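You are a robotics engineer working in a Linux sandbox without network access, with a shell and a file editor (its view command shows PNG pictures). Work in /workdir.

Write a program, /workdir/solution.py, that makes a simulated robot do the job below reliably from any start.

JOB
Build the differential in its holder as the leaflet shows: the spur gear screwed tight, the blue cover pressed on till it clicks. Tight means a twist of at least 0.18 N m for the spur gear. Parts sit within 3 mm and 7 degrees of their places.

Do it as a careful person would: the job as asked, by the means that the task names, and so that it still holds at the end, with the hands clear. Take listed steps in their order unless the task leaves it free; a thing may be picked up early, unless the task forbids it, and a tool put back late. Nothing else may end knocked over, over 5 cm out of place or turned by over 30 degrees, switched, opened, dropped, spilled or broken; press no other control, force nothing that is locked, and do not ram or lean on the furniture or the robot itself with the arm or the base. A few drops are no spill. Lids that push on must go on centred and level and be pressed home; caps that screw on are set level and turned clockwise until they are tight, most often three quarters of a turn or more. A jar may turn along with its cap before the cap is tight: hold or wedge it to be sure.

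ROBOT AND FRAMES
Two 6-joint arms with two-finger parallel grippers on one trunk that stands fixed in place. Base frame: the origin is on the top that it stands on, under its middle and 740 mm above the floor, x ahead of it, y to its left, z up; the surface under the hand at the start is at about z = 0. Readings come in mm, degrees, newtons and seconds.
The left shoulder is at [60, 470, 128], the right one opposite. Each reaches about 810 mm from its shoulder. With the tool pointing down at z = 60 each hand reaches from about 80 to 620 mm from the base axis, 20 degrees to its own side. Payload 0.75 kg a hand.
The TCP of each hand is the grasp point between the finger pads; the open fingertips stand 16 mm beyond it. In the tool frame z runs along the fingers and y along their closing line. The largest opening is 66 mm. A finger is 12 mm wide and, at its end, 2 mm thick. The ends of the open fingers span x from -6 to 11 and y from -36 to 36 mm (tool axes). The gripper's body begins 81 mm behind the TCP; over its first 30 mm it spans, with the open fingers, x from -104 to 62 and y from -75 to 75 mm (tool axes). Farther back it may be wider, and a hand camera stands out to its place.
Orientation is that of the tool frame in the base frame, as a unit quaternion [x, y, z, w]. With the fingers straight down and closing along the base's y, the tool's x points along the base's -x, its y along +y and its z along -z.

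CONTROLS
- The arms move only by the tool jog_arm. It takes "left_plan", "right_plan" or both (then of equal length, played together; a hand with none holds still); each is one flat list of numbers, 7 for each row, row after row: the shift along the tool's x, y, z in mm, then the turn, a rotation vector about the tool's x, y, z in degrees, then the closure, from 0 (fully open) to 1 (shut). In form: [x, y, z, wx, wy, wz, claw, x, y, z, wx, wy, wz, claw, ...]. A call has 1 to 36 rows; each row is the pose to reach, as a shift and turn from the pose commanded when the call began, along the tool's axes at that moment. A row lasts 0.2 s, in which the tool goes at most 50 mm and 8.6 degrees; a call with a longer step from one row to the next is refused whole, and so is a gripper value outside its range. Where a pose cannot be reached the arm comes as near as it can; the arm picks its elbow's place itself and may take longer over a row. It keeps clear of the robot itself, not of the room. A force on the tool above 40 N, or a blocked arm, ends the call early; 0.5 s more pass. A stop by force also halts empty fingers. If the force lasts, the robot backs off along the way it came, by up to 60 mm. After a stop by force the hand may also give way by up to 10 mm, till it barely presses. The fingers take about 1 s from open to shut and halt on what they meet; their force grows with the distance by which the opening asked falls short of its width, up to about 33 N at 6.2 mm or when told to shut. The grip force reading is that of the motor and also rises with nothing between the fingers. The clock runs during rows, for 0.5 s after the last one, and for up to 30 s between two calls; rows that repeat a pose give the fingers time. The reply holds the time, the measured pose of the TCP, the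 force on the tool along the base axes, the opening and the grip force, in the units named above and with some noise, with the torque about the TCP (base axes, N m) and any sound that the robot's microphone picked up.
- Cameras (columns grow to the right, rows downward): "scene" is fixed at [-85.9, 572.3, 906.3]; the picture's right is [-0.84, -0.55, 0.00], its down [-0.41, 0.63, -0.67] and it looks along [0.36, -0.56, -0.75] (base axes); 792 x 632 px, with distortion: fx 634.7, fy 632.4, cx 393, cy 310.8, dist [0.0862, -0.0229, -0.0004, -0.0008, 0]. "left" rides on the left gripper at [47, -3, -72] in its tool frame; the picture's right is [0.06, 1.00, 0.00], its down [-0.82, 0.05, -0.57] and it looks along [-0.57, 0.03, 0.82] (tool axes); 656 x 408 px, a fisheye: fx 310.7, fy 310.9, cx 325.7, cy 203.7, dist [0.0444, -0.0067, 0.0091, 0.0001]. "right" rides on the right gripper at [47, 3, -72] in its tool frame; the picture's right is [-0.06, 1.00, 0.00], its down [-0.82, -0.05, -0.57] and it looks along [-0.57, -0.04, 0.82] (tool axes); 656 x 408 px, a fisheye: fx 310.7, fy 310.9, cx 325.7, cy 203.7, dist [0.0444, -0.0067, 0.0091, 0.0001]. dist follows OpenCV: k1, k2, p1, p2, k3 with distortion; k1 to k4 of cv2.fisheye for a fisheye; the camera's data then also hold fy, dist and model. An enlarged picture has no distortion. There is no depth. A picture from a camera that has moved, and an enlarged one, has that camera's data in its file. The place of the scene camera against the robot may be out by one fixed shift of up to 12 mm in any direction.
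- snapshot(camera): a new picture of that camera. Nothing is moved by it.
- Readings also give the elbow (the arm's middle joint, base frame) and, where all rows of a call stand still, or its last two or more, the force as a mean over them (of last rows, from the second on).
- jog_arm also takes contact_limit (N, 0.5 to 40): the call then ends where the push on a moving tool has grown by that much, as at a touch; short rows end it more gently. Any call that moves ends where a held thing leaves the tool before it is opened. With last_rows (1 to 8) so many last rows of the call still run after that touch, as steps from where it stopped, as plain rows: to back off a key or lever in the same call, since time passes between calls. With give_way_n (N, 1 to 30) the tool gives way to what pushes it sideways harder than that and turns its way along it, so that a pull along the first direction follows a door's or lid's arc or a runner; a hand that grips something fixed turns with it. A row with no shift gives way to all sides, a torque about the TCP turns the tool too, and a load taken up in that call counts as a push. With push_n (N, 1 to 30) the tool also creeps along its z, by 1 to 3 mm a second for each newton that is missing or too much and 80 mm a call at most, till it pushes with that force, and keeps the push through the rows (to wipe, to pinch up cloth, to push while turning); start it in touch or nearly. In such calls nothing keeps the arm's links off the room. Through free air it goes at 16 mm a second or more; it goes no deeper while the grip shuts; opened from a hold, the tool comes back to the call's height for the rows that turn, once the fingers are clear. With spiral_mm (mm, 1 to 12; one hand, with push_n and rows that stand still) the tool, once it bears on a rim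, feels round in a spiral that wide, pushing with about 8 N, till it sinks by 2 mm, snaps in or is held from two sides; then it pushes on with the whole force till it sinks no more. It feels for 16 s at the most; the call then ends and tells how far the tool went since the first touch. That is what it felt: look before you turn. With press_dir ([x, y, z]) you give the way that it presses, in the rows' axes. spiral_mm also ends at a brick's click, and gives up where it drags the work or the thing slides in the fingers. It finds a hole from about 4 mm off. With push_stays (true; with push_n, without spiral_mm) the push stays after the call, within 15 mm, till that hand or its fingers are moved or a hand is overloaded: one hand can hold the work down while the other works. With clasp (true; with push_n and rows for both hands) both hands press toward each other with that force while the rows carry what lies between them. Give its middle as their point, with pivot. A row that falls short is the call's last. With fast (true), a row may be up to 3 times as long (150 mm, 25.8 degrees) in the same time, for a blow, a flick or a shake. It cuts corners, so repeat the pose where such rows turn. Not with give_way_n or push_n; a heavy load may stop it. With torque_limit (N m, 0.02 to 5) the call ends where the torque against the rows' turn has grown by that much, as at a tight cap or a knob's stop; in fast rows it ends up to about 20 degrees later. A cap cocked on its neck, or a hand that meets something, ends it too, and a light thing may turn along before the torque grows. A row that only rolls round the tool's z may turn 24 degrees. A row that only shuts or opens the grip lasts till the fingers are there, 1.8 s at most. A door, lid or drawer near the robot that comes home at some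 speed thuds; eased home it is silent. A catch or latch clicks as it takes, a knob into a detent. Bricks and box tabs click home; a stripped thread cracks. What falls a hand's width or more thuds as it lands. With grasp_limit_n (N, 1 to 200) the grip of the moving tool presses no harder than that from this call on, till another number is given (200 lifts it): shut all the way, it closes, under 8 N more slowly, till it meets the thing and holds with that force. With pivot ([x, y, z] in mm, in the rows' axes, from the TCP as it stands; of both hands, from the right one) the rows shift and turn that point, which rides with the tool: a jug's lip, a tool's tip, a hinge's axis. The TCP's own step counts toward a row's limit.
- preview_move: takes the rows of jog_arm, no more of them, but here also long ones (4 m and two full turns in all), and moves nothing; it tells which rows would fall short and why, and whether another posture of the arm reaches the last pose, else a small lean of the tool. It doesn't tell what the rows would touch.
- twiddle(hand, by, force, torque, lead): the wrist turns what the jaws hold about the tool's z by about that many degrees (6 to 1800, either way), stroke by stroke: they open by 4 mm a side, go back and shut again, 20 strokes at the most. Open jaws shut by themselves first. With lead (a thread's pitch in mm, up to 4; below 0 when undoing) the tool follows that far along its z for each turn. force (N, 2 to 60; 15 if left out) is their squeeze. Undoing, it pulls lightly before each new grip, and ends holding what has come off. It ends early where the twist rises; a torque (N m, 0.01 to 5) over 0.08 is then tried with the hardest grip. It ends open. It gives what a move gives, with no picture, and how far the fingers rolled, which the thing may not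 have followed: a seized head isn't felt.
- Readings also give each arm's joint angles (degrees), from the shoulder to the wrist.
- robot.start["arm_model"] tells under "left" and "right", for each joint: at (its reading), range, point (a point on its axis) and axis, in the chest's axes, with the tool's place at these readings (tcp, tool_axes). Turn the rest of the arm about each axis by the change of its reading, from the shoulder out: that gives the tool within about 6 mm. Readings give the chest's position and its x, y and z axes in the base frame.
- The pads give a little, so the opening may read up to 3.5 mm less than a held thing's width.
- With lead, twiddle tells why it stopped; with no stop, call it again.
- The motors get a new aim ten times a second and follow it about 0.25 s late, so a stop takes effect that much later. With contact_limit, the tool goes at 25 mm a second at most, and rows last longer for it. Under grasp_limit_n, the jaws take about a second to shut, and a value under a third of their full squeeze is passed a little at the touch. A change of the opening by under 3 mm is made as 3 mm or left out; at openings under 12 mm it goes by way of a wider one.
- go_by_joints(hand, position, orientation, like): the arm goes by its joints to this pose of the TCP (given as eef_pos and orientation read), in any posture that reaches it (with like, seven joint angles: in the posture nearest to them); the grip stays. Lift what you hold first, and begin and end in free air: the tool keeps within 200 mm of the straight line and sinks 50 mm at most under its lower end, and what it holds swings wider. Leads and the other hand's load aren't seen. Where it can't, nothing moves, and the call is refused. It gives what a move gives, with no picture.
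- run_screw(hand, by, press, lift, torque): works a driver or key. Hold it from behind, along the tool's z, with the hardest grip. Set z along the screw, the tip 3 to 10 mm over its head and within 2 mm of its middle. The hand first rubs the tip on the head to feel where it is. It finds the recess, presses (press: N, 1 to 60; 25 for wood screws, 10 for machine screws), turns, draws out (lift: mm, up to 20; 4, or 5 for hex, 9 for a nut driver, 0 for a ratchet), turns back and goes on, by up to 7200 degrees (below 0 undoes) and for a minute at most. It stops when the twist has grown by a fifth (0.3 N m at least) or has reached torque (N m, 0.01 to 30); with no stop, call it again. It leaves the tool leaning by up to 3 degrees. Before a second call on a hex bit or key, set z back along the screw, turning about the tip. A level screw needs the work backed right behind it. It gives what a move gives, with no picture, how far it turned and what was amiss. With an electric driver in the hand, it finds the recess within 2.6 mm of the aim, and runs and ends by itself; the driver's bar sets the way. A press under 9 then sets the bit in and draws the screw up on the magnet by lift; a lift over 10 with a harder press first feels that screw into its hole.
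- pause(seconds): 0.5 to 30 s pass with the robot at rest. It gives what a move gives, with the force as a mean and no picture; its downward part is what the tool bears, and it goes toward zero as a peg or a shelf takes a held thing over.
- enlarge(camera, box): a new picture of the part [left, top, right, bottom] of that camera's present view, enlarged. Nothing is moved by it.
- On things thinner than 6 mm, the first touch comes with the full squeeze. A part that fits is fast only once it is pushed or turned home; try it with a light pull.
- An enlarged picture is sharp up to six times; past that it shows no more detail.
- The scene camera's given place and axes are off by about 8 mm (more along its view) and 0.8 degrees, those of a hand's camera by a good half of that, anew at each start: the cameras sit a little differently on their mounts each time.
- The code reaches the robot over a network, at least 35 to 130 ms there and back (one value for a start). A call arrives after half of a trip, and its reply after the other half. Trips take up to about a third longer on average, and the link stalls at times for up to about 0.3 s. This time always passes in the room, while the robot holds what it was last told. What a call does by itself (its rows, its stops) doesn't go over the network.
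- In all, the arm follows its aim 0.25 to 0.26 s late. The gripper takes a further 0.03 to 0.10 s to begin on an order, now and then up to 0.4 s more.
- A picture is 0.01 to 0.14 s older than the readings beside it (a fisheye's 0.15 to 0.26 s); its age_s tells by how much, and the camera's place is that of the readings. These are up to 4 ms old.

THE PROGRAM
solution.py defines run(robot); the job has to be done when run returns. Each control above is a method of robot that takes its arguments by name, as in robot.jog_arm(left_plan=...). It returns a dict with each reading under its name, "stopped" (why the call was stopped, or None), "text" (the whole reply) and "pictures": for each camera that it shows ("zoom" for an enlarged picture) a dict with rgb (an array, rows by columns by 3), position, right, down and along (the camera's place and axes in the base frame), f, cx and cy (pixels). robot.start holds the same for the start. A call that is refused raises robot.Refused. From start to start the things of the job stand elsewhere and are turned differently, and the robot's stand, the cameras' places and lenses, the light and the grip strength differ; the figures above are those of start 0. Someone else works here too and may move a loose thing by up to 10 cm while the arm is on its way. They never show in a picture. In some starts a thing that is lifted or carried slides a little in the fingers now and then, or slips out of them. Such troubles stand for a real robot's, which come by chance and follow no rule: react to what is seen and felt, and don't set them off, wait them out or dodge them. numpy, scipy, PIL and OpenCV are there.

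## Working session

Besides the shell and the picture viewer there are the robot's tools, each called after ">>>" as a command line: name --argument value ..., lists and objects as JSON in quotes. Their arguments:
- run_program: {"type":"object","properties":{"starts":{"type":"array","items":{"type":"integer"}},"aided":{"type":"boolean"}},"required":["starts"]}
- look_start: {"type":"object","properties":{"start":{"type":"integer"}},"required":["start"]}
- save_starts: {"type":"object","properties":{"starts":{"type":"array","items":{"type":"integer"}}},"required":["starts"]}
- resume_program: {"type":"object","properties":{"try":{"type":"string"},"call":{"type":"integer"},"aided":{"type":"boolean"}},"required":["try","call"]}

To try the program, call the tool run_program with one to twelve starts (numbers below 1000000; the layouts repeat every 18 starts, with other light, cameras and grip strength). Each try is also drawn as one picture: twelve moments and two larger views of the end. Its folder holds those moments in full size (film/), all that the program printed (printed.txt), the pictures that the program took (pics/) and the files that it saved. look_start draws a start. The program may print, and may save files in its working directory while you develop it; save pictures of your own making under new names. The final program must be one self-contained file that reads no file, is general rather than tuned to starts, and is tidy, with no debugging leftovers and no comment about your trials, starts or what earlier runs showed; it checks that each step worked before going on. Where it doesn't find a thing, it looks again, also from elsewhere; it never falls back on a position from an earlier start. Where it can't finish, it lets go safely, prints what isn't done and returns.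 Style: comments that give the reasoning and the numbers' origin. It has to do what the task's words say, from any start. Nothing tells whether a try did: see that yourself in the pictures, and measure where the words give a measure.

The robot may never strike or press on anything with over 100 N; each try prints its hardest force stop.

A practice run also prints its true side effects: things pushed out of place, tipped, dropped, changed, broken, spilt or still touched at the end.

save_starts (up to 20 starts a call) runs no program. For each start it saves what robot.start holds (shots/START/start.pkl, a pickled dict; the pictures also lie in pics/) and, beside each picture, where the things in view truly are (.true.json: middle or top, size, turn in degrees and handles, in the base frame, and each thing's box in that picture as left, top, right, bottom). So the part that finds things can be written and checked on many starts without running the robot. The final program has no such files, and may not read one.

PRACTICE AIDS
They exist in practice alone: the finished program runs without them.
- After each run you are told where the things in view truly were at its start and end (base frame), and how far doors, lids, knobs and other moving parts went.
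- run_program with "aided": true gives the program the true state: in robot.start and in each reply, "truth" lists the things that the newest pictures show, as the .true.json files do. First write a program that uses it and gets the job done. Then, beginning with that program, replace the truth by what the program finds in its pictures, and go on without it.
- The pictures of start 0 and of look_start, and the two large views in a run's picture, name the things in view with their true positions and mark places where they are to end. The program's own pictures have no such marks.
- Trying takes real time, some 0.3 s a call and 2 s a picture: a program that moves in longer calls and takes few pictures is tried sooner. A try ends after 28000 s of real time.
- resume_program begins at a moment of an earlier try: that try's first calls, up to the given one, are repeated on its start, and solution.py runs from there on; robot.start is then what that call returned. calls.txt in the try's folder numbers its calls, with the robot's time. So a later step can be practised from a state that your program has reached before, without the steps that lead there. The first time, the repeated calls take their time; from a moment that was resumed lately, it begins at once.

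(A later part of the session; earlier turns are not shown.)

```bash
cd /workdir; cat src/10_vision.py src/20_shapes.py
```

```text
import numpy as np
import cv2
from scipy.optimize import least_squares
from scipy.spatial.transform import Rotation

X, Y, Z = np.eye(3)


def unit(v):
    v = np.asarray(v, float)
    return v / (np.linalg.norm(v, axis=-1, keepdims=True) + 1e-12)


def turn(vector):
    """Rotation matrix of a rotation vector in degrees."""
    return cv2.Rodrigues(np.radians(np.array(vector, float)))[0]


def turn_of(R):
    """Rotation vector, in degrees, of a rotation matrix."""
    return Rotation.from_matrix(R).as_rotvec(degrees=True)


def swing(a, b):
    """Smallest rotation vector (degrees) that takes direction a to direction b."""
    c = np.cross(unit(a), unit(b))
    return unit(c) * np.degrees(np.arctan2(np.linalg.norm(c), unit(a) @ unit(b)))


def wrap(angle, period=360.0):
    return (angle + period / 2) % period - period / 2


class Pose:
    """A rigid placement: p is the origin (mm), the columns of R are the axes."""

    def __init__(self, p=(0, 0, 0), R=np.eye(3)):
        self.p, self.R = np.array(p, float), np.array(R, float)

    def __mul__(self, other):
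        return Pose(self.p + self.R @ other.p, self.R @ other.R)

    def __call__(self, points):
        return np.asarray(points, float) @ self.R.T + self.p

    def inv(self):
        return Pose(-self.R.T @ self.p, self.R.T)

    def moved(self, shift=(0, 0, 0), rotation=(0, 0, 0)):
        """Shifted, and turned about its own origin, both in the parent frame."""
        return Pose(self.p + shift, turn(rotation) @ self.R)

    @property
    def axis(self):
        return self.R[:, 2]

    @property
    def yaw(self):
        R = turn(swing(self.axis, Z if self.axis[2] > 0 else -Z)) @ self.R
        return np.degrees(np.arctan2(R[1, 0], R[0, 0]))


def flat(x, y, z=0.0, yaw=0.0):
    return Pose((x, y, z), turn(Z * yaw))


class Shape:
    """Edges and rough solids of a thing, in its own frame (z up, origin under its middle)."""

    def __init__(self):
        self.curves, self.walls, self.solids = [], [], []

    def ring(self, r, z, at=(0, 0), keep=None):
        a = np.linspace(0, 2 * np.pi, max(16, int(2 * np.pi * r / 0.5)), endpoint=False)
        if keep is not None:
            a = a[keep(np.degrees(a))]
        c, s = np.cos(a), np.sin(a)
        self.curves.append((np.c_[at[0] + r * c, at[1] + r * s, z + 0 * a], np.c_[-s, c, 0 * a]))
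        return self

    def line(self, a, b, trim=0.5):
        a, b = np.array(a, float), np.array(b, float)
        length = np.linalg.norm(b - a)
        s = np.arange(trim, length - trim + 1e-6, 0.5)[:, None] / length
        self.curves.append((a + s * (b - a), np.tile((b - a) / length, (len(s), 1))))
        return self

    def wall(self, r, z0, z1, at=(0, 0)):
        """A cylinder's side, which shows as two outline strokes that depend on the view."""
        self.walls.append((r, np.array([*at, z0], float), np.array([*at, z1], float)))
        return self

    def tube(self, inner, outer, z0, z1, at=(0, 0)):
        """A solid that hides what lies behind it; a little undersize so that it spares its own edges."""
        def inside(P, m=0.25):
            r = np.hypot(P[..., 0] - at[0], P[..., 1] - at[1])
            return (r > (inner + m if inner else -1)) & (r < outer - m) & (P[..., 2] > z0 - 0.01) & (P[..., 2] < z1 - m)
        self.solids.append(inside)
        return self

    def block(self, low, high):
        low, high = np.array(low) + 0.25, np.array(high) - 0.25
        self.solids.append(lambda P: ((P > low) & (P < high)).all(-1))
        return self

    def add(self, other, pose, edges=True):
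        if edges:
            self.curves += [(pose(P), T @ pose.R.T) for P, T in other.curves]
            self.walls += [(r, pose(a), pose(b)) for r, a, b in other.walls]
        back = pose.inv()
        self.solids.append(lambda P: other.inside(back(P)))
        return self

    def inside(self, P):
        hit = np.zeros(P.shape[:-1], bool)
        for solid in self.solids:
            hit |= solid(P)
        return hit

    def edges(self, eye):
        """Edge points and their tangents, with the outlines as seen from eye."""
        curves = list(self.curves)
        for r, a, b in self.walls:
            axis = unit(b - a)
            d = eye - a - (eye - a) @ axis * axis
            reach = np.linalg.norm(d)
            if reach > 1.3 * r:
                for side in (1, -1):
                    out = r * (r / reach * unit(d) + side * np.sqrt(1 - (r / reach) ** 2) * np.cross(axis, unit(d)))
                    curves += Shape().line(a + out, b + out).curves
        self.ids = np.concatenate([np.full(len(c[0]), i) for i, c in enumerate(curves)])
        return np.vstack([c[0] for c in curves]), np.vstack([c[1] for c in curves])


def camera_pose(picture):
    axes = np.array([picture[k] for k in ("right", "down", "along")], float).T
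    return Pose(picture["position"], Rotation.from_matrix(axes).as_matrix())


class View:
    """An enlarged (so undistorted) picture, with the means to find shapes in it."""

    def __init__(self, picture):
        self.rgb = np.ascontiguousarray(picture["rgb"])
        self.cam = camera_pose(picture)
        self.f, self.c = float(picture["f"]), np.array([picture["cx"], picture["cy"]], float)
        self.size = np.array(self.rgb.shape[1::-1])
        self.blockers = []
        self._tensors = {}

    def project(self, P):
        Q = (np.asarray(P) - self.cam.p) @ self.cam.R
        return self.f * Q[..., :2] / np.maximum(Q[..., 2:], 1.0) + self.c

    def ray(self, uv):
        d = (np.asarray(uv, float) - self.c) / self.f
        return unit(np.concatenate([d, np.ones(d.shape[:-1] + (1,))], -1) @ self.cam.R.T)

    def pixel_mm(self, point):
        return (point - self.cam.p) @ self.cam.axis / self.f

    def tensor(self, blur):
        """Colour gradients' outer product. The square root evens out grain between dark and light."""
        if blur not in self._tensors:
            image = cv2.GaussianBlur(np.sqrt(self.rgb.astype(np.float32) + 6), (0, 0), blur)
            gx, gy = (cv2.Sobel(image, cv2.CV_32F, *d) * (blur / 8) for d in ((1, 0), (0, 1)))
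            self._tensors[blur] = np.dstack([(gx * gx).mean(2), (gx * gy).mean(2), (gy * gy).mean(2)])
        return self._tensors[blur]

    def contrast(self, uv, normal, blur):
        """Gradient across an edge of this normal at uv (2-D arrays of points), less that along it."""
        t = cv2.remap(self.tensor(blur), uv.astype(np.float32), None, cv2.INTER_LINEAR)
        nx, ny = normal[..., 0], normal[..., 1]
        across = t[..., 0] * nx * nx + 2 * t[..., 1] * nx * ny + t[..., 2] * ny * ny
        along = t[..., 0] + t[..., 2] - across
        return np.maximum(np.sqrt(np.maximum(across, 0)) - 1.5 * np.sqrt(np.maximum(along, 0)), 0)

    def visible(self, shape, pose, count):
        """About count edge points of the shape (own frame) that nothing known hides, with tangents."""
        eye = pose.inv()(self.cam.p)
        P, T = shape.edges(eye)
        ids = shape.ids
        uv = self.project(pose(P))
        keep = np.flatnonzero(((uv > 4) & (uv < self.size - 5)).all(1))
        keep = keep[::max(1, len(keep) // (2 * count))]
        P, T, ids = P[keep], T[keep], ids[keep]
        steps = np.r_[0.5:6:0.6, 6:30:1.2, 30:130:2.5]
        rays = P[:, None] + steps[:, None] * unit(eye - P)[:, None]
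        hidden = shape.inside(rays).any(1)
        for other, place in self.blockers:
            hidden |= other.inside((place.inv() * pose)(rays)).any(1)
        self.ids, self.keep = ids[~hidden], keep[~hidden]
        return P[~hidden], T[~hidden]

    def normals(self, P, T):
        uv = self.project(P)
        d = unit(self.project(P + 0.05 * T) - uv)
        return uv, np.stack([-d[..., 1], d[..., 0]], -1)

    def scores(self, shape, pose, shifts, blur, count=150):
        """Mean edge support (0 to 1) of the shape at pose, for each of many shifts."""
        P, T = self.visible(shape, pose, count)
        if len(P) < 12:
            return np.zeros(len(shifts))
        P = pose(P)
        _, normal = self.normals(P, T @ pose.R.T)
        out = []
        for i in range(0, len(shifts), 4000):
            e = self.contrast(self.project(P + shifts[i:i + 4000, None]), normal, blur)
            out.append((e / (e + EDGE)).mean(1))
        return np.concatenate(out)

    def refine(self, shape, start, prior=None, spread=(5.0, 5.0), reach=6.0, count=350):
        """Pull the shape's edges onto the picture's, from reach pixels away.

        Each edge point weighs all the gradient peaks on its normal by strength and nearness, and the
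        nearness scale shrinks round by round. spread (mm, degrees; one value or three of each) says how
        far the pose may be from prior. The result carries the share of edge points that found an edge."""
        prior = prior or start
        stiffness = 1 / np.r_[np.broadcast_to(spread[0], 3), np.radians(np.broadcast_to(spread[1], 3))] ** 2
        pose = Pose(start.p, start.R)
        pose.support, pose.points, pose.sigma = 0.0, 0, np.full(6, 99.0)
        scales = np.r_[np.geomspace(max(reach / 2, 0.8), 0.7, 6), 0.7]
        for i, scale in enumerate(scales):
            if i % 3 == 0:
                P0, T0 = self.visible(shape, pose, count)
            if len(P0) < 20:
                break
            P = pose(P0)
            uv, normal = self.normals(P, T0 @ pose.R.T)
            s = np.arange(-np.ceil(3 * scale + 1), np.ceil(3 * scale + 1) + 0.1, 0.5)
            e = self.contrast(uv[:, None] + s[:, None] * normal[:, None], normal[:, None], 1.0)
            left, mid, right = e[:, :-2], e[:, 1:-1], e[:, 2:]
            peak = (mid > left) & (mid >= right)
            place = s[1:-1] + 0.25 * (left - right) / np.minimum(left - 2 * mid + right, -1e-9) * peak
            strength = peak * mid ** 2 / (mid ** 2 + EDGE ** 2)
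            Q = (P - self.cam.p) @ self.cam.R
            g = np.c_[normal, -(normal * Q[:, :2]).sum(1) / Q[:, 2]] * (self.f / Q[:, 2:]) @ self.cam.R.T
            J = np.c_[g, np.cross(P - pose.p, g)]
            offset = np.r_[pose.p - prior.p, np.radians(turn_of(pose.R @ prior.R.T))]
            step = np.zeros(6)
            for _ in range(5):
                near = strength * np.exp(-0.5 * ((place - (J @ step)[:, None]) / scale) ** 2)
                total = near.sum(1)
                aim = (near * place).sum(1) / (total + 1e-9)
                # Neighbouring points share their errors, so the picture counts as 40 measurements.
                w = total / (total + 0.3) * 40 / len(P) / (0.5 * scale) ** 2
                H = J.T @ (w[:, None] * J) + np.diag(stiffness)
                step = np.linalg.solve(H, J.T @ (w * aim) - stiffness * offset)
            pose = pose.moved(step[:3], np.degrees(step[3:]))
            pose.support, pose.points = float(np.minimum(total, 1).mean()), len(P)
            pose.sigma = np.sqrt(np.diag(np.linalg.inv(H))) * np.repeat([1, 180 / np.pi], 3)
        self.last = (P0, T0, total, aim) if len(P0) >= 20 else None
        return pose

    def search(self, shape, guess, span, yaws=(0,), depths=(0,), spread=(5.0, 5.0), tries=3, up=Z):
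        """The best fit within span mm of the guess, across the direction up."""
        pixel = self.pixel_mm(guess.p)
        blur = 1.5 if span < 60 * pixel else 2.5
        axis = np.arange(-span, span + 1e-6, blur * pixel * 1.2)
        plane = np.stack(np.meshgrid(axis, axis, [0.0]), -1).reshape(-1, 3) @ turn(swing(Z, up)).T
        sight = unit(guess.p - self.cam.p)
        found = []
        for yaw in yaws:
            turned = guess.moved(rotation=guess.axis * yaw)
            for depth in depths:
                start = turned.moved(sight * depth)
                s = self.scores(shape, start, plane, blur, 100).reshape(len(axis), -1)
                tops = np.flatnonzero(s >= cv2.dilate(s, np.ones((5, 5))))
                found += [(s.flat[k], start.moved(plane[k])) for k in tops[np.argsort(-s.flat[tops])[:tries]]]
        found.sort(key=lambda f: -f[0])
        fits = [self.refine(shape, start, spread=spread, reach=3 * blur) for _, start in found[:tries]]
        return max(fits, key=lambda f: f.support)


EDGE = 0.05


# ---------------------------------------------------------------------------------------------------
# The things. All sizes are in mm and were measured from close pictures of them.

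UPSIDE_DOWN = turn(X * 180)


def rings(*pairs, **where):
    shape = Shape()
    for r, z in pairs:
        shape.ring(r, z, **where)
    return shape


def flipped(shape, height):
    return Shape().add(shape, Pose((0, 0, height), UPSIDE_DOWN))


def cup_shape():
    """Shaft up."""
    shape = rings((9, 24), (5, 24), (5, 44.8), (3.8, 46), (9, 0.9), (8.2, 0), (6, 0))
    return shape.wall(9, 1, 23.6).wall(5, 24.4, 44.8).tube(6, 9, 0.4, 14).tube(0, 9, 14, 24).tube(0, 5, 23, 45.4)


def bearing_shape():
    shape = rings((13.4, 8), (12.3, 8), (10, 8), (9, 8), (14, 7.4), (8.2, 7.2), (14, 0.55))
    return shape.wall(14, 0.8, 7.2).tube(8.2, 14, 0.5, 7.5)


def bevel_shape():
    """Teeth up."""
    def cone(P):
        r, z = np.hypot(P[..., 0], P[..., 1]), P[..., 2]
        bore = 5.5 + np.maximum(0, np.abs(z - 4) - 3)
        return (r > bore) & (r < 17.4) & (z > 0.25) & (z < 7.75) & (z < 2.4 + (18 - r) * 0.58)
    shape = rings((9, 8), (6.25, 8), (5.2, 7), (17.7, 3.1), (17.5, 0), (6.25, 0), (5.2, 1))
    shape.solids.append(cone)
    return shape


def spider_shape():
    """Origin in the middle of the cross, pins along x and y."""
    def cone(P):
        z = P[..., 2]
        return (z > 9.9) & (z < 16.5) & (np.hypot(P[..., 0], P[..., 1]) < 0.4 * z + 0.2)
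    arm = rings((2.3, 22.1), (7, 16.75)).wall(2.5, 4.2, 9.2).wall(2.5, 17.4, 21.6).tube(0, 2.5, 0, 22.1)
    arm.solids.append(cone)
    for k in range(10):
        for y in (-0.52, 0.52):
            tooth = flat(0, 0, 0, 18 + 36 * k)
            arm.line(tooth([5, y, 9.45]), tooth([8.22, y, 16.15]))
    shape = Shape().block([-3.5] * 3, [3.5] * 3)
    for k in range(4):
        quarter = flat(0, 0, 0, 90 * k)
        shape.line(quarter([3.5, -3.5, 3.5]), quarter([3.5, 3.5, 3.5])).add(arm, quarter * Pose(R=turn(Y * 90)))
    return shape


def case_shape():
    """Flats across x and y, slots on the diagonals."""
    def body(P):
        x, y, z = np.abs(P[..., 0]), np.abs(P[..., 1]), P[..., 2]
        r = np.hypot(x, y)
        wall = (r > 19.3) & ((z < 23.7) | (np.abs(x - y) > 4.6) & ((z < 27.7) | (z < 37.2) & (r < 22.2)))
        return (z > 9.2) & (np.maximum(x, y) < 23.7) & (r < 26.7) & ((r > 5.5) & (z < 13.7) | wall)
    shape = rings((19, 37), (20, 38), (21.7, 38), (22.5, 37.2), keep=lambda a: np.abs(wrap(a - 45, 90)) > 10.3)
    shape.ring(5.2, 14).solids.append(body)
    for z in (9, 28):
        shape.ring(27, z, keep=lambda a: np.abs(wrap(a, 90)) > 28)
    for k in range(4):
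        side, slot = flat(0, 0, 0, 90 * k), flat(0, 0, 0, 90 * k + 45)
        for z in (9, 28):
            shape.line(side([24, -12.4, z]), side([24, 12.4, z]))
        for s in (1, -1):
            shape.line(side([24, 12.4 * s, 9]), side([24, 12.4 * s, 28]))
            for x in (18.8, 22.3):
                shape.line(slot([x, 2.9 * s, 28.3]), slot([x, 2.9 * s, 37]))
    return shape


def spur_shape():
    shape = rings((23.5, 14), (24.5, 13), (8, 14), (8, 21.2), (7.2, 22), (6.2, 22), (5.2, 21))
    return shape.wall(8, 14, 21.1).tube(5.3, 26.5, 0, 12).tube(5.3, 24, 0, 13.8).tube(5.6, 8, 0, 21.5)


def holder_shape():
    """The plate's long side and the jaws lie along y."""
    shape = rings((21.65, 34.8), (21.93, 8.25), (15.56, 35), (14.2, 33.7), (14.2, 32.1), (10.64, 32.1), (9.44, 30.8))
    shape.wall(22, 8.3, 34.3).tube(14.3, 22, 0, 34).tube(9.5, 22, 0, 31.3).block([-39.4, -54.1, -1], [39.4, 54.1, 7.8])
    for s in (1, -1):
        shape.line([39.44 * s, -53, 7.8], [39.44 * s, 53, 7.8]).line([-38, 54.13 * s, 7.8], [38, 54.13 * s, 7.8])
        for y, z in ((33, 50), (26.5, 50), (24.5, 48)):
            shape.line([-10.5, y * s, z], [10.5, y * s, z])
        shape.block([-10.85, min(24.5 * s, 33 * s), 0], [10.85, max(24.5 * s, 33 * s), 49])
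        for t in (1, -1):
            shape.ring(3.7, 11.4, (30 * t, 45.3 * s)).line([10.85 * t, 26.6 * s, 50], [10.85 * t, 32.5 * s, 50])
            for y in (24.5, 33):
                shape.line([10.85 * t, y * s, 8.8], [10.85 * t, y * s, 47.8])
    return shape


HOLDER = holder_shape()
SEAL = rings((26.77, 3), (22.95, 2.8), (27, 0.3)).tube(23, 27, 0, 3)
COVER = rings((17.22, 10.5), (10.45, 10.5), (9.55, 9.6), (9.55, 8.4), (17.45, 0.1))
COVER.wall(17.5, 0, 10.1).tube(9.6, 17.5, 8.4, 10.2).tube(14.2, 17.5, 0, 10.2)

# In the tool frame the fingertips are edges along x at z = TIP; PINCH is midway between them.
TIP, TIP_FAR, TIP_NEAR = 16.0, -1.35, 8.9
PINCH = np.array([0, 0, TIP])


def finger_shape(opening):
    """Both fingers in the tool frame: wedges that thicken and widen from the tips toward the wrist."""
    def wedges(P, margin=0.6):
        x, y, h = P[..., 0], np.abs(P[..., 1]) - opening / 2, TIP - P[..., 2]
        return ((h > -margin) & (h < 70) & (y > 0.085 * h - margin) & (y < np.minimum(1 + 0.43 * h, 28) + margin)
                & (x > TIP_FAR - 0.32 * h - margin) & (x < TIP_NEAR + 0.21 * h + margin))
    shape = Shape()
    shape.solids.append(wedges)
    return shape


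def finger_outline(opening):
    """The fingers' edges that the hand's camera sees best: tip, both sides, and the cut-out's point."""
    shape = Shape()
    for mirror in ([1, 1, 1], [1, -1, 1]):
        near, far = np.array([TIP_NEAR, opening / 2, TIP]), np.array([TIP_FAR, opening / 2, TIP])
        outer, point = near + [0, 1.04, 0], near + [-6.16, 1.66, -18]
        for start, run in ((near, far - near), (far, [-9.6, 2.55, -30]), (outer, [6.18, 12.84, -30]),
                           (point, [-4.18, 1.18, -12]), (point, [2.3, 1.2, -12])):
            shape.line(start * mirror, (start + run) * mirror)
    return shape
```

```bash
cd /workdir; cat src/30_arm.py src/40_parts.py
```

```text
# ---------------------------------------------------------------------------------------------------
# The arms.

DOWN = np.diag([-1.0, 1.0, -1.0])
OPEN = 66.0
JOINTS = [0, 1, 3, 4, 5, 6]              # the readings hold a seventh joint that never moves
# Measured by ramping each joint: how far it sags under gravity and trails through friction (degrees;
# the shoulder's are for 500 mm of reach and grow with it), and its stiffness (N m per radian).
SAG = np.array([0, -1.1, -0.55, 0, -0.1, 0])
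FRICTION = np.array([0.25, 0.65, 0.5, 0.08, 0.15, 0.2])
STIFFNESS = np.array([40.0, 140.0, 130.0, 10.0, 37.0, 10.0])
# Upper arm and forearm make 606 mm; at 578 the elbow is still bent by 35 degrees.
STRETCH, WRIST = 578.0, np.array([0, 0, -200.0])
NEAR_BOX = [178, 0, 478, 250]            # the part of a hand's picture round and beyond the fingertips


class Trouble(Exception):
    """A step didn't go as planned; it may be tried again."""


def between(a, b, share):
    return Pose(a.p + share * (b.p - a.p), turn(share * turn_of(b.R @ a.R.T)) @ a.R)


def gap(a, b):
    """Distance (mm) and angle (degrees) between two poses."""
    return np.linalg.norm(b.p - a.p), np.linalg.norm(turn_of(b.R @ a.R.T))


def bearing_of(v):
    return np.degrees(np.arctan2(v[1], v[0]))


def hand_at(point, facing, lean=0.0):
    """Tool pose with the fingertips at point. facing is the compass bearing toward which the camera
    looks; lean tips the fingers that way, about their closing line."""
    R = turn(Z * facing) @ turn(-Y * lean) @ DOWN
    return Pose(np.array(point, float) - R @ PINCH, R)


class Arm:
    """One arm. Its readings are off by a fixed angle in each joint (offset, found by Job.calibrate);
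    pose and all goals are true poses, with that taken out."""

    def __init__(self, robot, side):
        self.robot, self.side = robot, side
        start = robot.start
        model = start["arm_model"][side]
        chest = Pose(start["chest position"], np.array(start["chest axes"]).T)
        self.zero, self.limits = np.array(model["at"])[JOINTS], np.array(model["range"])[JOINTS]
        self.points = chest(np.array(model["point"])[JOINTS])
        self.axes = unit(np.array(model["axis"])[JOINTS] @ chest.R.T)
        self.tool = chest * Pose(model["tcp"], Rotation.from_matrix(np.array(model["tool_axes"]).T).as_matrix())
        self.shoulder, self.sign = self.points[1], np.sign(self.points[1][1])
        self.offset, self.trim = np.zeros(6), np.zeros((3, 6))
        self.take(start)
        self.eye = self.pose.inv() * camera_pose(start["pictures"][side])
        self.aim, self.claw = None, 0.0

    def take(self, reply):
        """Note a reply. Pose and joint angles both come rounded; together they give finer angles."""
        self.reply, self.width = reply, reply[self.side + "_gripper_width"]
        read = Pose(reply[self.side + "_eef_pos"], Rotation.from_quat(reply[self.side + "_orientation"]).as_matrix())
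        q = np.array(reply[self.side + "_joint angles"], float)[JOINTS]
        pose, J = self.forward(q)
        rows = np.vstack([np.radians(J[:3]), J[3:], np.eye(6)])
        self.q = q + np.linalg.lstsq(rows, np.r_[read.p - pose.p, turn_of(read.R @ pose.R.T), np.zeros(6)], rcond=None)[0]

    @property
    def pose(self):
        return self.forward(self.q + self.offset)[0]

    @property
    def tips(self):
        return self.pose(PINCH)

    def forward(self, q):
        """The tool's pose at these joint angles, and its Jacobian (mm and radians per radian)."""
        chain, axes, points = Pose(), [], []
        for axis, point, angle in zip(self.axes, self.points, q - self.zero):
            axes.append(chain.R @ axis)
            points.append(chain(point))
            R = turn(axis * angle)
            chain = chain * Pose(point - R @ point, R)
        pose = chain * self.tool
        return pose, np.c_[np.cross(axes, pose.p - np.array(points)), axes].T

    def inverse(self, pose, q):
        """Joint angles for a pose, by Newton's method from q."""
        q = np.array(q, float)
        for _ in range(30):
            now, J = self.forward(q)
            step = np.degrees(np.linalg.solve(J, np.r_[pose.p - now.p, np.radians(turn_of(pose.R @ now.R.T))]))
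            size = np.abs(step).max()
            q += step * min(1, 15 / (size + 1e-9))
            if size < 0.05:
                return q
        raise Trouble("a pose is out of reach")

    def outward(self, point):
        return bearing_of(point - self.shoulder)

    def stretch(self, pose):
        return np.linalg.norm(pose(WRIST) - self.shoulder)

    def posture(self, pose):
        """True joint angles for a pose: elbow up, and the wrist rolled by less than half a turn."""
        if self.stretch(pose) > STRETCH + 18:
            raise Trouble("a pose is out of reach")
        q = np.array([0, 20.0, 75, 0, 85, 0])
        q[0] = self.axes[0, 2] * wrap(self.outward(pose(WRIST)) - self.outward(self.forward(q)[0].p))
        now, J = self.forward(q)
        q[5] = np.sign(J[5, 5]) * wrap(pose.yaw - now.yaw)
        q = self.inverse(pose, q)
        if (q < self.limits[:, 0] + 3).any() or (q > self.limits[:, 1] - 3).any():
            raise Trouble("a pose is beyond a joint's range")
        return q

    def ahead(self, q, way):
        """The aim that brings the joints to the readings q, when each comes there in this way (1, -1 or 0)."""
        reach = np.linalg.norm((self.forward(q)[0].p - self.shoulder)[:2]) / 500
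        return q + (SAG + FRICTION * way) * [1, reach, 1, 1, 1, 1] + self.trim[way, range(6)]

    def anchor(self):
        """Rows count from the commanded pose, which no reading tells; so command a known one."""
        self.aim_q = self.ahead(self.q, np.zeros(6, int))
        self.aim = self.forward(self.aim_q)[0]
        try:
            self.take(self.robot.go_by_joints(hand=self.side, position=self.aim.p.tolist(),
                                              orientation=Rotation.from_matrix(self.aim.R).as_quat().tolist()))
        except self.robot.Refused:
            self.aim_q = self.q.copy()
            self.aim = self.forward(self.q)[0]

    def send(self, aims, **options):
        """Command a run of joint aims, cut up to suit the limits on rows (50 mm, 8.6 degrees) and calls."""
        poses = [self.aim]
        for q in aims:
            last, pose = poses[-1], self.forward(q)[0]
            distance, angle = gap(last, pose)
            n = int(max(distance / 45, angle / 8.3)) + 1
            poses += [between(last, pose, (i + 1) / n) for i in range(n)]
        for i in range(1, len(poses), 36):
            steps = [self.aim.inv() * pose for pose in poses[i:i + 36]]
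            rows = [float(v) for step in steps for v in (*step.p, *turn_of(step.R), self.claw)]
            self.take(self.robot.jog_arm(**{self.side + "_plan": rows}, **options))
            self.aim = poses[i + len(steps) - 1]
            if self.reply["stopped"]:
                why = self.reply["stopped"]
                self.anchor()
                raise Trouble(why)
        self.aim_q = np.array(aims[-1])

    def load(self, force, q):
        """The turn of the joints' aims (degrees) that presses the fingertips with this force."""
        pose, J = self.forward(q)
        torque = J.T @ np.r_[force, np.cross(pose.R @ PINCH, force)] / 1000
        return np.degrees(torque / STIFFNESS)

    def move(self, goal, speed=30.0, touching=False, push=0.0):
        """Go straight to goal, at up to speed mm a row, easing in and out.

        With push, the move ends pressing down with so many newtons; the aims for that come from the
        joints' stiffness, since an aim that merely lay deeper would also shove sideways."""
        if self.aim is None:
            self.anchor()
        start, first, last = self.pose, self.q + self.offset, self.posture(goal)
        distance = np.linalg.norm(goal.p - start.p)
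        n = int(max(1.5 * distance / speed, np.abs(last - first)[3:].max() / 5, 0.8 * np.sqrt(distance), push / 2)) + 2
        t = np.arange(1, n + 1) / n
        shares, path = t * t * (3 - 2 * t), [first]
        for share in shares:
            R = self.forward(first + share * (last - first))[0].R
            path.append(self.inverse(Pose(start.p + share * (goal.p - start.p), R), path[-1]))
        moving, aims, bend = np.ptp(path, axis=0) > 0.05, [], self.load(-Z * push, last)
        for share, before, q in zip(shares, path, path[1:]):
            way = (np.sign(q - before) * moving).astype(int)
            aims.append(self.ahead(q - self.offset, way) + share * bend)
        self.send(aims + aims[-1:])
        if not (touching or push):
            error = last - self.offset - self.q
            if np.abs(error).max() > 4 or np.linalg.norm(self.pose.p - goal.p) > 20:
                self.anchor()
                raise Trouble("the arm didn't get where it was sent")
            self.trim[way, range(6)] += 0.2 * np.clip(error, -0.5, 0.5) * moving
            self.trim = np.clip(self.trim, -0.5, 0.5)

    def settle(self, goal, across=1.0, height=1.0, tries=10, speed=15.0, **options):
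        """Move, and repeat while the fingertips are off: each command lands with about 1 mm of scatter."""
        for k in range(tries):
            self.move(goal, speed, **options)
            error = (self.tips - goal(PINCH)) / (1 + 0.06 * k)
            if np.linalg.norm(error[:2]) < across and abs(error[2]) < height:
                break
        note("   settle", k + 1, self.tips - goal(PINCH))

    def shift(self, by, **options):
        self.move(self.pose.moved(by), **options)

    def grip(self, opening, **options):
        self.claw = float(np.clip(1 - opening / OPEN, 0, 1))
        self.send([self.aim_q] * 2, **options)

    def look(self, box=NEAR_BOX):
        view = View(self.robot.enlarge(camera=self.side, box=box)["pictures"]["zoom"])
        view.tool = self.pose
        view.cam = view.tool * self.eye
        view.blockers = [(finger_shape(self.width), view.tool)]
        return view

    def calibrate_eye(self):
        """The camera's given place is some millimetres off; its view of the fingers puts that right."""
        view = self.look()
        view.cam, view.blockers = self.eye, []
        fit = view.search(finger_outline(self.width), Pose(), 14, depths=np.arange(-12, 13, 3), spread=(6, 0.5))
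        if fit.support > 0.55:
            self.eye = fit.inv() * self.eye
        return fit.support > 0.55


# ---------------------------------------------------------------------------------------------------
# The parts, in the leaflet's order. Heights are those of a part's origin above the table, in the holder.

class Part:
    def __init__(self, name, shape, radius, height, width, grip, stops, release, seat,
                 corners=None, facings=(60, 75, 45, 90), squeeze=200, base=0.0, gape=14):
        self.name, self.shape, self.radius, self.height = name, shape, radius, height
        self.width, self.grip = width, grip      # its width between the fingertips, and their height on it
        self.opening = min(OPEN, width + gape)
        self.stops = stops                       # heights at which it is lined up: just above each close fit
        self.release, self.seat = release, seat  # where it is let go, and where it belongs
        self.corners = corners                   # if not round: its turn against the holder, every 90 degrees
        self.facings, self.squeeze = facings, squeeze
        self.base = base                         # its origin's height when it lies on the table
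        self.place = None                        # where it was last seen


def make_parts():
    cup, bearing, bevel = cup_shape(), bearing_shape(), bevel_shape()
    return [
        Part("lower drive cup", cup, 9, 46, 10, 35, (37,), 9.5, 8),
        Part("lower bearing", bearing, 14, 8, 28, 3.5, (57, 38), 33, 32, facings=(75, 90, 60)),
        Part("case", case_shape(), 27, 38, 48, 21, (57,), 32.5, 32, corners=0, facings=(90,)),
        Part("lower bevel gear", bevel, 18, 8, 35.6, 0.3, (73.5,), 71, 46),
        Part("spider", spider_shape(), 22, 8, 33.5, 3, (75.5,), 68.5, 58.5, corners=45, facings=(45,), base=7.5, gape=8),
        Part("upper bevel gear", flipped(bevel, 8), 18, 8, 35.6, 4.7, (73,), 66.5, 63),
        Part("seal ring", SEAL, 27, 3, 54, 0.3, (74,), 61, 60, squeeze=6),
        Part("spur gear", spur_shape(), 28.5, 22, 16, 15.5, (74,), 65, 63),
        Part("upper bearing", bearing, 14, 8, 28, 3, (88,), 78, 77),
        Part("cover", COVER, 17.5, 10.5, 35, 4, (88,), 79, 77),
        Part("upper drive cup", flipped(cup, 46), 9, 46, 18, 35, (90,), 65, 63),
    ]
```

```bash
cd /workdir; cat src/60_job.py; cat dev/t1.py dev/t2.py dev/truthy.py dev/note.py dev/logger.py dev/wrap.py mk.sh
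```

```text
# ---------------------------------------------------------------------------------------------------
# The job.

def facing_of(tool):
    return bearing_of(tool.R[:, 1]) - 90


def tilt_of(pose):
    return np.linalg.norm(swing(Z, pose.axis))


def camera_on(arm, point, facing, lean, distance):
    """Tool pose from which the point shows at this distance, in the free part of the hand's picture."""
    R = hand_at(point, facing, lean).R
    return Pose(point - R @ (arm.eye.p + distance * turn(-Y * 18) @ Z), R)


class Job:
    def __init__(self, robot):
        self.robot = robot
        self.arms = [Arm(robot, side) for side in ("left", "right")]
        self.parts = make_parts()
        self.holder, self.busy = None, None
        self.built = []                          # the parts in the holder, each with its pose there

    @property
    def stack(self):
        shape = Shape().add(HOLDER, Pose())
        for part, pose in self.built:
            shape.add(part.shape, pose)
        return shape

    @property
    def top(self):
        return max([50.0] + [pose.p[2] + part.height for part, pose in self.built])

    # -- getting about

    def park(self, arm):
        self.travel(arm, hand_at([330, 400 * arm.sign, 240], -30 * arm.sign))

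    def use(self, arm):
        """One arm works at a time, so that the two never meet."""
        if self.busy not in (None, arm):
            self.park(self.busy)
        self.busy = arm

    def travel(self, arm, goal, floor=115.0):
        """Up, across with the fingertips no lower than floor, and down."""
        if np.linalg.norm((goal.p - arm.pose.p)[:2]) > 15 or abs(wrap(facing_of(goal) - facing_of(arm.pose))) > 10:
            if arm.tips[2] < floor - 5:
                arm.shift(Z * (floor - arm.tips[2]))
            above = goal.moved(Z * max(0, floor - goal(PINCH)[2]))
            arm.move(above, speed=45)
            if above.p[2] == goal.p[2]:
                return
        arm.move(goal)

    def reachable(self, arm, pose_at, leans=np.arange(0, 31, 1.0)):
        """The least lean at which pose_at(lean) is within the arm's reach, or None."""
        return next((lean for lean in leans if arm.stretch(pose_at(lean)) < STRETCH), None)

    # -- calibration

    def holder_view(self, arm, point, turn_by, lean, distance):
        facing = arm.outward(point) + turn_by
        pose_at = lambda lean: camera_on(arm, point, facing, lean, distance)
        arm.move(pose_at(self.reachable(arm, pose_at, np.arange(lean, 50))), speed=45)
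        return arm.look([164, 0, 492, 260])

    def find_holder(self, arm):
        """Look over the middle of the table, first for a holder that stands square, then at any turn."""
        for yaws in (np.arange(-9, 10, 4.5), np.arange(-90, 90, 5.0)):
            for x, y in ((275, -20), (230, 60), (320, 60), (320, -100), (230, -100)):
                view = self.holder_view(arm, np.array([x, y, 20.0]), 0, 0, 260)
                fit = view.search(HOLDER, flat(x, y), 90, yaws=yaws, depths=(-12, 12), spread=(15, 5), tries=8)
                note("find holder", arm.side, fit)
                if fit.support > 0.5:
                    return view, fit
        raise Trouble("the holder wasn't found")

    def calibrate(self):
        """Each joint reads off by a fixed angle of up to some degrees. Views of the holder from several
        sides give those angles: with them, all views must show it in one place, flat on the table."""
        views = []

        def misfit(x):
            errors = [x[3:] / 3]
            for arm, q, seen in views:
                k = 3 + 6 * self.arms.index(arm)
                pose, holder = arm.forward(q + x[k:k + 6])[0] * seen, flat(x[0], x[1], 0, x[2])
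                errors += [(pose(Z * 20) - holder(Z * 20)) / 0.3, turn_of(pose.R @ holder.R.T) / 0.2]
            return np.concatenate(errors)

        def learn(arm, view, fit):
            views.append((arm, arm.q.copy(), view.tool.inv() * fit))
            holder = self.holder or fit
            x = np.r_[holder.p[:2], holder.yaw, self.arms[0].offset, self.arms[1].offset]
            x = least_squares(misfit, x, loss="soft_l1", f_scale=2.0).x
            self.holder, self.arms[0].offset, self.arms[1].offset = flat(x[0], x[1], 0, x[2]), x[3:9], x[9:]
            note("calib", arm.side, fit.support, x, np.abs(misfit(x)[12:]).max())

        for arm in self.arms:
            self.use(arm)
            for k, (turn_by, lean, distance) in enumerate(((0, 0, 250), (-40, 0, 190), (40, 0, 190), (0, 22, 180), (0, 0, 170))):
                if self.holder is None:
                    learn(arm, *self.find_holder(arm))
                    continue
                view = self.holder_view(arm, self.holder(Z * 20), turn_by, lean, distance)
                if k:
                    fit = view.search(HOLDER, self.holder, 25, yaws=(-6, -3, 0, 3, 6), spread=(15, 5), tries=4)
                else:
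                    fit = view.search(HOLDER, self.holder, 70, yaws=np.arange(-12, 13, 4), depths=(-12, 12), spread=(15, 5), tries=8)
                if fit.support > 0.45:
                    learn(arm, view, fit)
            if sum(seen[0] is arm for seen in views) < 3:
                raise Trouble("the holder was seen too badly to calibrate the arm")

    # -- planning a grasp

    def obstacles(self, but):
        """What stands on the table, as upright cylinders: x, y, radius, top."""
        things = [(0, 0, 50, 900), (*self.holder.p[:2], 29, self.top)]
        things += [(*self.holder([0, y, 0])[:2], 12, 50) for y in (-29, 29)]
        return np.array(things + [(*part.place.p[:2], part.radius, part.place.p[2] + part.height)
                                  for part in self.parts if part.place and part is not but])

    def clearance(self, tool, opening, things):
        """Least gap between the things and the open fingers or the gripper's body."""
        points = [(x, s * (opening / 2 + y), TIP - h) for h in (0, 6, 12, 20, 30, 45, 60) for s in (1, -1)
                  for x in (TIP_FAR - 0.32 * h, PINCH[0], TIP_NEAR + 0.21 * h) for y in (0.085 * h, 1 + 0.43 * h)]
        points += [(x, y, -81) for x in (-104, -50, 0, 62) for y in (-75, -25, 25, 75)]
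        P = tool(points)
        sideways = np.linalg.norm(P[:, None, :2] - things[:, :2], axis=2) - things[:, 2]
        return np.maximum(sideways, P[:, 2:] - things[:, 3]).min()

    def plan(self, part):
        """The arm, the grasp (the tool's pose in the part's frame) and the facing over the holder."""
        things, plans = self.obstacles(part), []
        for arm in self.arms:
            high = self.holder(Z * max(part.stops[0] + 10 + part.grip, 112))
            ends = []
            for rank, angle in enumerate(part.facings):
                for facing in self.holder.yaw + np.array([angle, -angle, 180 - angle, angle - 180]):
                    lean = self.reachable(arm, lambda lean: hand_at(high, facing, lean))
                    if lean is not None and abs(wrap(facing - arm.outward(high))) < 60:
                        ends.append((lean + 0.5 * rank + 0.02 * abs(wrap(facing - arm.outward(high))), lean, facing))
            if not ends:
                continue
            cost, lean, facing = min(ends)
            for angle in np.arange(0, 360, 15 if part.corners is None else 90):
                grasp = hand_at(Z * part.grip, angle, lean)
                tool = part.place * grasp
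                try:
                    q = arm.posture(tool)
                    arm.posture(tool.moved(Z * 100))
                except Trouble:
                    continue
                room = self.clearance(tool, part.opening, things)
                ahead = tool([[x, y, -81] for x in (-104, 62) for y in (-75, 75)])[:, 0].max()
                plans.append((cost + 4 * max(0, 10 - room) + 0.03 * abs(q[5]) + 0.5 * max(0, abs(q[5]) - 140)
                              + 0.3 * max(0, ahead - self.holder.p[0] - 190) + 0.5 * max(0, arm.stretch(tool) - 520)
                              + 2 * abs(swing(Z, tool.R[:, 1]) @ unit(np.cross(Z, tool.R[:, 1])) - 90)
                              + 0.05 * abs(tool.p[1] - arm.shoulder[1]), room, arm, grasp, facing))
        if not plans:
            raise Trouble("no hand can reach the " + part.name)
        note("plan", part.name, [(p[2].side, round(p[0]), round(p[1]), round(facing_of(part.place * p[3])), p[4]) for p in sorted(plans, key=lambda p: p[0])[:1]])
        return min(plans, key=lambda plan: plan[0])[2:]

    # -- picking

    def sight(self, arm, part, span, spread):
        """Look at a part that lies before the hand, and correct its place."""
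        view = arm.look()
        yaws = (0,) if part.corners is None else (-10, -5, 0, 5, 10)
        fit = view.search(part.shape, part.place, span, yaws=yaws, depths=(-4, 0, 4) if span > 5 else (0,), spread=spread)
        note("sight", part.name, fit, view=view, items=[(part.shape, fit)], part=part)
        if fit.support < 0.4:
            raise Trouble("the " + part.name + " isn't where it was")
        part.place = fit

    def in_hand(self, arm, view, part, held, spread=(2, 3)):
        fit = view.search(part.shape, view.tool * held, 4, spread=spread)
        return view.tool.inv() * fit, fit

    def pick(self, arm, part, grasp):
        """Take the part up. Returns its pose in the tool's frame."""
        self.use(arm)
        arm.grip(part.opening)
        over = part.height - part.grip
        self.travel(arm, (part.place * grasp).moved(Z * (over + 35)))
        self.sight(arm, part, 15, (6, 4))
        arm.settle((part.place * grasp).moved(Z * (over + 7)), 2, 2)
        self.sight(arm, part, 4, (3, 3))
        goal = part.place * grasp
        arm.settle(goal, 1.2, 0.7, touching=True)
        note("at grasp", goal.inv() * arm.pose)
        held = arm.pose.inv() * part.place
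        arm.grip(0, grasp_limit_n=part.squeeze)
        note("width", arm.width, part.width, arm.reply[arm.side + "_grasp_force"])
        if not part.width - 5 < arm.width < part.width + 2.5:
            raise Trouble("the fingers didn't close on the " + part.name)
        held.p[1] -= held(Z * part.grip)[1]
        arm.shift(Z * 40, touching=True)
        view = arm.look()
        held, fit = self.in_hand(arm, view, part, held)
        note("held", (grasp * held), fit.support, view=view, items=[(part.shape, fit)])
        if fit.support < 0.35:
            raise Trouble("the " + part.name + " isn't in the hand")
        part.place = None
        return held

    # -- placing

    def tool_for(self, part, held, height, facing):
        """Tool pose that has the held part upright on the holder's axis at this height."""
        target = self.holder * flat(0, 0, height, part.corners or 0)
        spin = wrap(facing - facing_of(target * held.inv()))
        return target * flat(0, 0, 0, spin if part.corners is None else 90 * round(spin / 90)) * held.inv()

    def survey_stack(self, view):
        fit = view.search(self.stack, self.holder, 3, spread=(1.0, 0.4))
        if fit.support > 0.35:
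            self.holder = fit
        return fit

    def measure(self, arm, part, held):
        """One picture of both the held part and the holder. Returns the part's pose in the hand and in the holder."""
        view = arm.look()
        held, fit = self.in_hand(arm, view, part, held)
        view.blockers.append((part.shape, fit))
        base = self.survey_stack(view)
        note("measure", self.holder.inv() * fit, "sup %.2f %.2f" % (fit.support, base.support), "holder", self.holder, view=view, items=[(self.stack, base), (part.shape, fit)], own=1)
        if fit.support < 0.3:
            raise Trouble("the " + part.name + " isn't in the hand")
        return held, self.holder.inv() * fit

    def align(self, arm, part, held, height, facing):
        for _ in range(4):
            arm.settle(self.tool_for(part, held, height, facing), 0.6, 1.5)
            held, seen = self.measure(arm, part, held)
            if np.linalg.norm(seen.p[:2]) < 0.9 and tilt_of(seen) < 1.5:
                break
        return held

    def place(self, arm, part, held, facing):
        high = max(part.stops[0], self.top) + 10
        self.travel(arm, self.tool_for(part, held, high, facing), floor=max(112, high + part.grip))
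        held, seen = self.measure(arm, part, held)
        for height in part.stops:
            held = self.align(arm, part, held, height, facing)
        arm.move(self.tool_for(part, held, part.release, facing), speed=4, touching=True)
        held, seen = self.measure(arm, part, held)
        arm.grip(min(OPEN, part.width + 7))
        arm.shift(Z * (max(self.top, part.seat + part.height) + 8 - arm.tips[2]), speed=15)
        arm.grip(OPEN)
        return self.inspect(arm, part, seen)

    def inspect(self, arm, part, last):
        """Where the part has come to lie, in the holder's frame."""
        view = arm.look()
        fits = [view.search(part.shape, self.holder * flat(0, 0, z, last.yaw), 3, spread=(3, 4))
                for z in np.r_[np.arange(part.seat, part.release + 6, 4)]]
        fit = max(fits, key=lambda f: f.support)
        seen = self.holder.inv() * fit
        note("INSPECT", part.name, seen, fit.support, "seat", part.seat, view=view, items=[(part.shape, fit)])
        self.built.append((part, flat(0, 0, part.seat, seen.yaw)))
        return seen

    def prepare(self):
        for arm in self.arms:
            self.park(arm)
        for arm in self.arms:
            arm.grip(50)
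            ok = arm.calibrate_eye()
            note("eye", ok, arm.eye)
            arm.grip(OPEN)
        self.calibrate()

def run(robot):
    job=Job(robot)
    job.prepare()
    from_truth(job,robot.start['truth'])
    for i,part in enumerate(job.parts[:8]):
        if part.place is None: from_truth(job,robot.last,part)
        print('=====',part.name,_ps(part.place),'t=%.0f'%job.arms[0].reply['clock'])
        arm,grasp,facing=job.plan(part)
        held=job.pick(arm,part,grasp)
        job.place(arm,part,held,facing)
        show_truth(robot,i)
    job.park(job.busy)

def run(robot):
    job=restore(robot,'019_start0',33)
    part=job.parts[6]; from_truth(job,robot.first['truth'])
    for mode in ('light','quick','wall'):
        part.grip=-6 if mode!='wall' else 0.8; PINCH[0]=2
        arm,grasp,facing=job.plan(part); job.use(arm); arm.grip(OPEN)
        job.travel(arm,(part.place*grasp).moved(Z*30)); job.sight(arm,part,15,(6,4))
        arm.settle((part.place*grasp).moved(Z*14),2,2); job.sight(arm,part,4,(3,3))
        goal=part.place*grasp
        if mode=='wall':
            goal=goal*Pose([0,24.6,0]); arm.grip(6.5)
            arm.settle(goal.moved(Z*7),0.4,1); v=arm.look(); note('lifted',arm.width,view=v,items=[])
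            arm.move(goal,speed=3,touching=True); print('down',arm.tips-goal(PINCH))
        else: arm.settle(goal,0.7,0.6,touching=True)
        held=arm.pose.inv()*part.place; g=arm.pose
        if mode=='light': arm.grip(52.3,grasp_limit_n=200)
        else: arm.grip(0,grasp_limit_n=200)
        print('GRIP',mode,arm.width,arm.reply[arm.side+'_grasp_force'])
        try:
          views=[arm.look()]
          arm.send([arm.ahead(arm.posture(g.moved(Z*(5 if mode!='quick' else 30)))-arm.offset,np.array([0,-1,-1,0,1,0]))])
          for k in range(3):
            views.append(arm.look()); views[-1].w=arm.width; arm.take(robot.pause(seconds=0.5*(1+3*k)))
          arm.move(g.moved(Z*25),touching=True,speed=5); views.append(arm.look())
          arm.move(g,touching=True,speed=3)
        except Trouble as e: print(e); views.append(arm.look())
        for v in views:
            held,fit=job.in_hand(arm,v,part,held,(3,8)); note('lifted',v.tool(PINCH)[2]-g(PINCH)[2],getattr(v,'w',''),held,'world',fit)
        show_truth(robot,6)
        arm.grip(OPEN if mode!='wall' else 8); arm.shift(Z*20)

_NAMES=['drive cup','ball bearing','differential case','bevel gear','spider gear cross','bevel gear','seal ring','spur gear','ball bearing','bearing cover','drive cup']
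def from_truth(job,truth,only=None):
    for i,(part,name) in enumerate(zip(job.parts,_NAMES)):
        if only is not None and part is not only: continue
        c=[t for t in truth if t['name']==name]
        if name=='drive cup': c=[t for t in c if (t['tilt']>90)==(i==10)]
        if name=='bevel gear': c=[t for t in c if (t['tilt']>90)==(i==5)]
        if name=='ball bearing': c=[t for t in c if (t['centre'][1]>0)==(i==1) and abs(t['centre'][2]-20)<3]
        if not c: continue
        t=c[0]; z=t['centre'][2]-(0 if i==4 else part.height/2)
        part.place=flat(*t['centre'][:2],z,t['yaw']+(45 if 0 else 0))
def show_truth(robot,i):
    c=[t for t in (robot.last or []) if t['name']==_NAMES[i]]
    print('   truth',[(t['centre'],t['tilt'],t['yaw'],t['foot_top_z']) for t in c])

import time as _time
_DEV={'n':0,'robot':None,'t0':_time.time()}
np.set_printoptions(precision=2,suppress=True,linewidth=220)
def _ps(p):
    s='[%.1f %.1f %.1f|%.1f %.1f|%.1f]'%(*p.p,*swing(Z if p.axis[2]>0 else -Z,p.axis)[:2],p.yaw)
    if hasattr(p,'support'): s+='s%.2f'%p.support
    return s
def _overlay(v,items):
    im=v.rgb[:,:,::-1].copy(); im=(255*(im/255.)**0.8).astype(np.uint8)
    for j,(sh,po) in enumerate(items):
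        b=v.blockers; v.blockers=[x for x in b if x[0] is not sh]
        P,T=v.visible(sh,po,200); v.blockers=b
        if not len(P): continue
        for u in v.project(po(P)): cv2.circle(im,(int(u[0]*16),int(u[1]*16)),10,[(0,255,255),(255,0,255),(255,255,0)][j%3],-1,cv2.LINE_AA,4)
    return im
def note(*a,view=None,items=(),part=None,own=0):
    r=_DEV['robot']; n=r._n if r else 0
    print(n,*[_ps(x) if isinstance(x,Pose) else ('%.2f'%x if isinstance(x,(float,np.floating)) else x) for x in a])
    if view is not None:
        cv2.imwrite('v%04d.jpg'%n,_overlay(view,items),[cv2.IMWRITE_JPEG_QUALITY,88])
        pickle.dump(dict(cam=(view.cam.p,view.cam.R),tool=(view.tool.p,view.tool.R),f=view.f,c=view.c,items=[(p.p,p.R) for _,p in items]),open('v%04d.pkl'%n,'wb'))

def _pp(p): return None if p is None else (p.p,p.R)
def _up(p): return None if p is None else Pose(*p)
def _state(job):
    return dict(arms=[(a.offset,_pp(a.eye),a.trim.copy(),_pp(a.aim),getattr(a,'aim_q',None),a.claw,a.q,a.width) for a in job.arms],
      holder=_pp(job.holder),places=[_pp(p.place) for p in job.parts],built=[(job.parts.index(p),_pp(q)) for p,q in job.built],
      busy=None if job.busy is None else job.arms.index(job.busy))
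def restore(robot,d,n):
    """Job as it was after call n of run d"""
    f=open('/workdir/runs/'+d+'/log.pkl','rb'); start=pickle.load(f)[3]
    f=open('/workdir/runs/'+d+'/states.pkl','rb')
    while True:
        k,s=pickle.load(f)
        if k==n: break
    now=robot.start; robot.start=start; job=Job(robot); robot.start=now; robot._n=n
    for a,(o,e,t,aim,aq,c,q,w) in zip(job.arms,s['arms']):
        a.offset,a.eye,a.trim,a.aim,a.aim_q,a.claw,a.q,a.width=o,_up(e),t,_up(aim),aq,c,q,w
    job.holder=_up(s['holder']); job.busy=None if s['busy'] is None else job.arms[s['busy']]
    for p,x in zip(job.parts,s['places']): p.place=_up(x)
    job.built=[(job.parts[i],_up(q)) for i,q in s['built']]
    robot.first=start
    return job
_init=Job.__init__
def _jobinit(s,robot): _init(s,robot); _DEV['job']=s
Job.__init__=_jobinit
class Logged:
    """dev only: records every call"""
    def __init__(s,robot):
        s._r=robot; s.start=robot.start; s.Refused=robot.Refused; s._n=0; s.last=None; s.first=None
        s._f=open('log.pkl','wb'); s._g=open('states.pkl','wb'); _DEV['robot']=s
        if 'arm_model' in robot.start and 'left' in robot.start.get('pictures',{}): s._put('start',{},robot.start)
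    def _put(s,name,kw,r):
        if s._f.tell()==0 and s.first is not None: pickle.dump((0,'start',{},s.first),s._f)
        d={k:v for k,v in r.items() if k!='pictures'}
        d['pictures']={c:{k:v for k,v in p.items() if k!='rgb'} for c,p in r.get('pictures',{}).items()}
        if 'truth' in r: s.last=r['truth']
        if r.get('stopped'): print(s._n,'STOPPED',r['stopped'])
        for k in r:
            if 'sound' in k or 'hear' in k: print(s._n,'SOUND',k,r[k])
        pickle.dump((s._n,name,kw,d),s._f); s._f.flush()
    def save(s):
        if _DEV.get('job'): pickle.dump((s._n,_state(_DEV['job'])),s._g); s._g.flush()
    def __getattr__(s,name):
        f=getattr(s._r,name)
        def call(**kw):
            s.save(); s._n+=1
            r=f(**kw); s._put(name,kw,r); return r
        return call

_run=run
def run(robot):
    import traceback,sys
    real=sys.stdout; sys.stdout=open('out.txt','w',buffering=1); robot=Logged(robot)
    try: _run(robot)
    except Exception as e:
        traceback.print_exc(file=sys.stdout); print('CRASH',repr(e)[:100])
    finally:
        robot.save(); sys.stdout.close(); sys.stdout=real
        for l in open('out.txt').read().splitlines()[-1:]: print(l[:200])
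#!/bin/bash
# mk.sh [dev files...] : development build
(echo "import pickle"; cat src/*.py dev/note.py dev/logger.py "$@" dev/wrap.py) > solution.py; python3 -m py_compile solution.py
```

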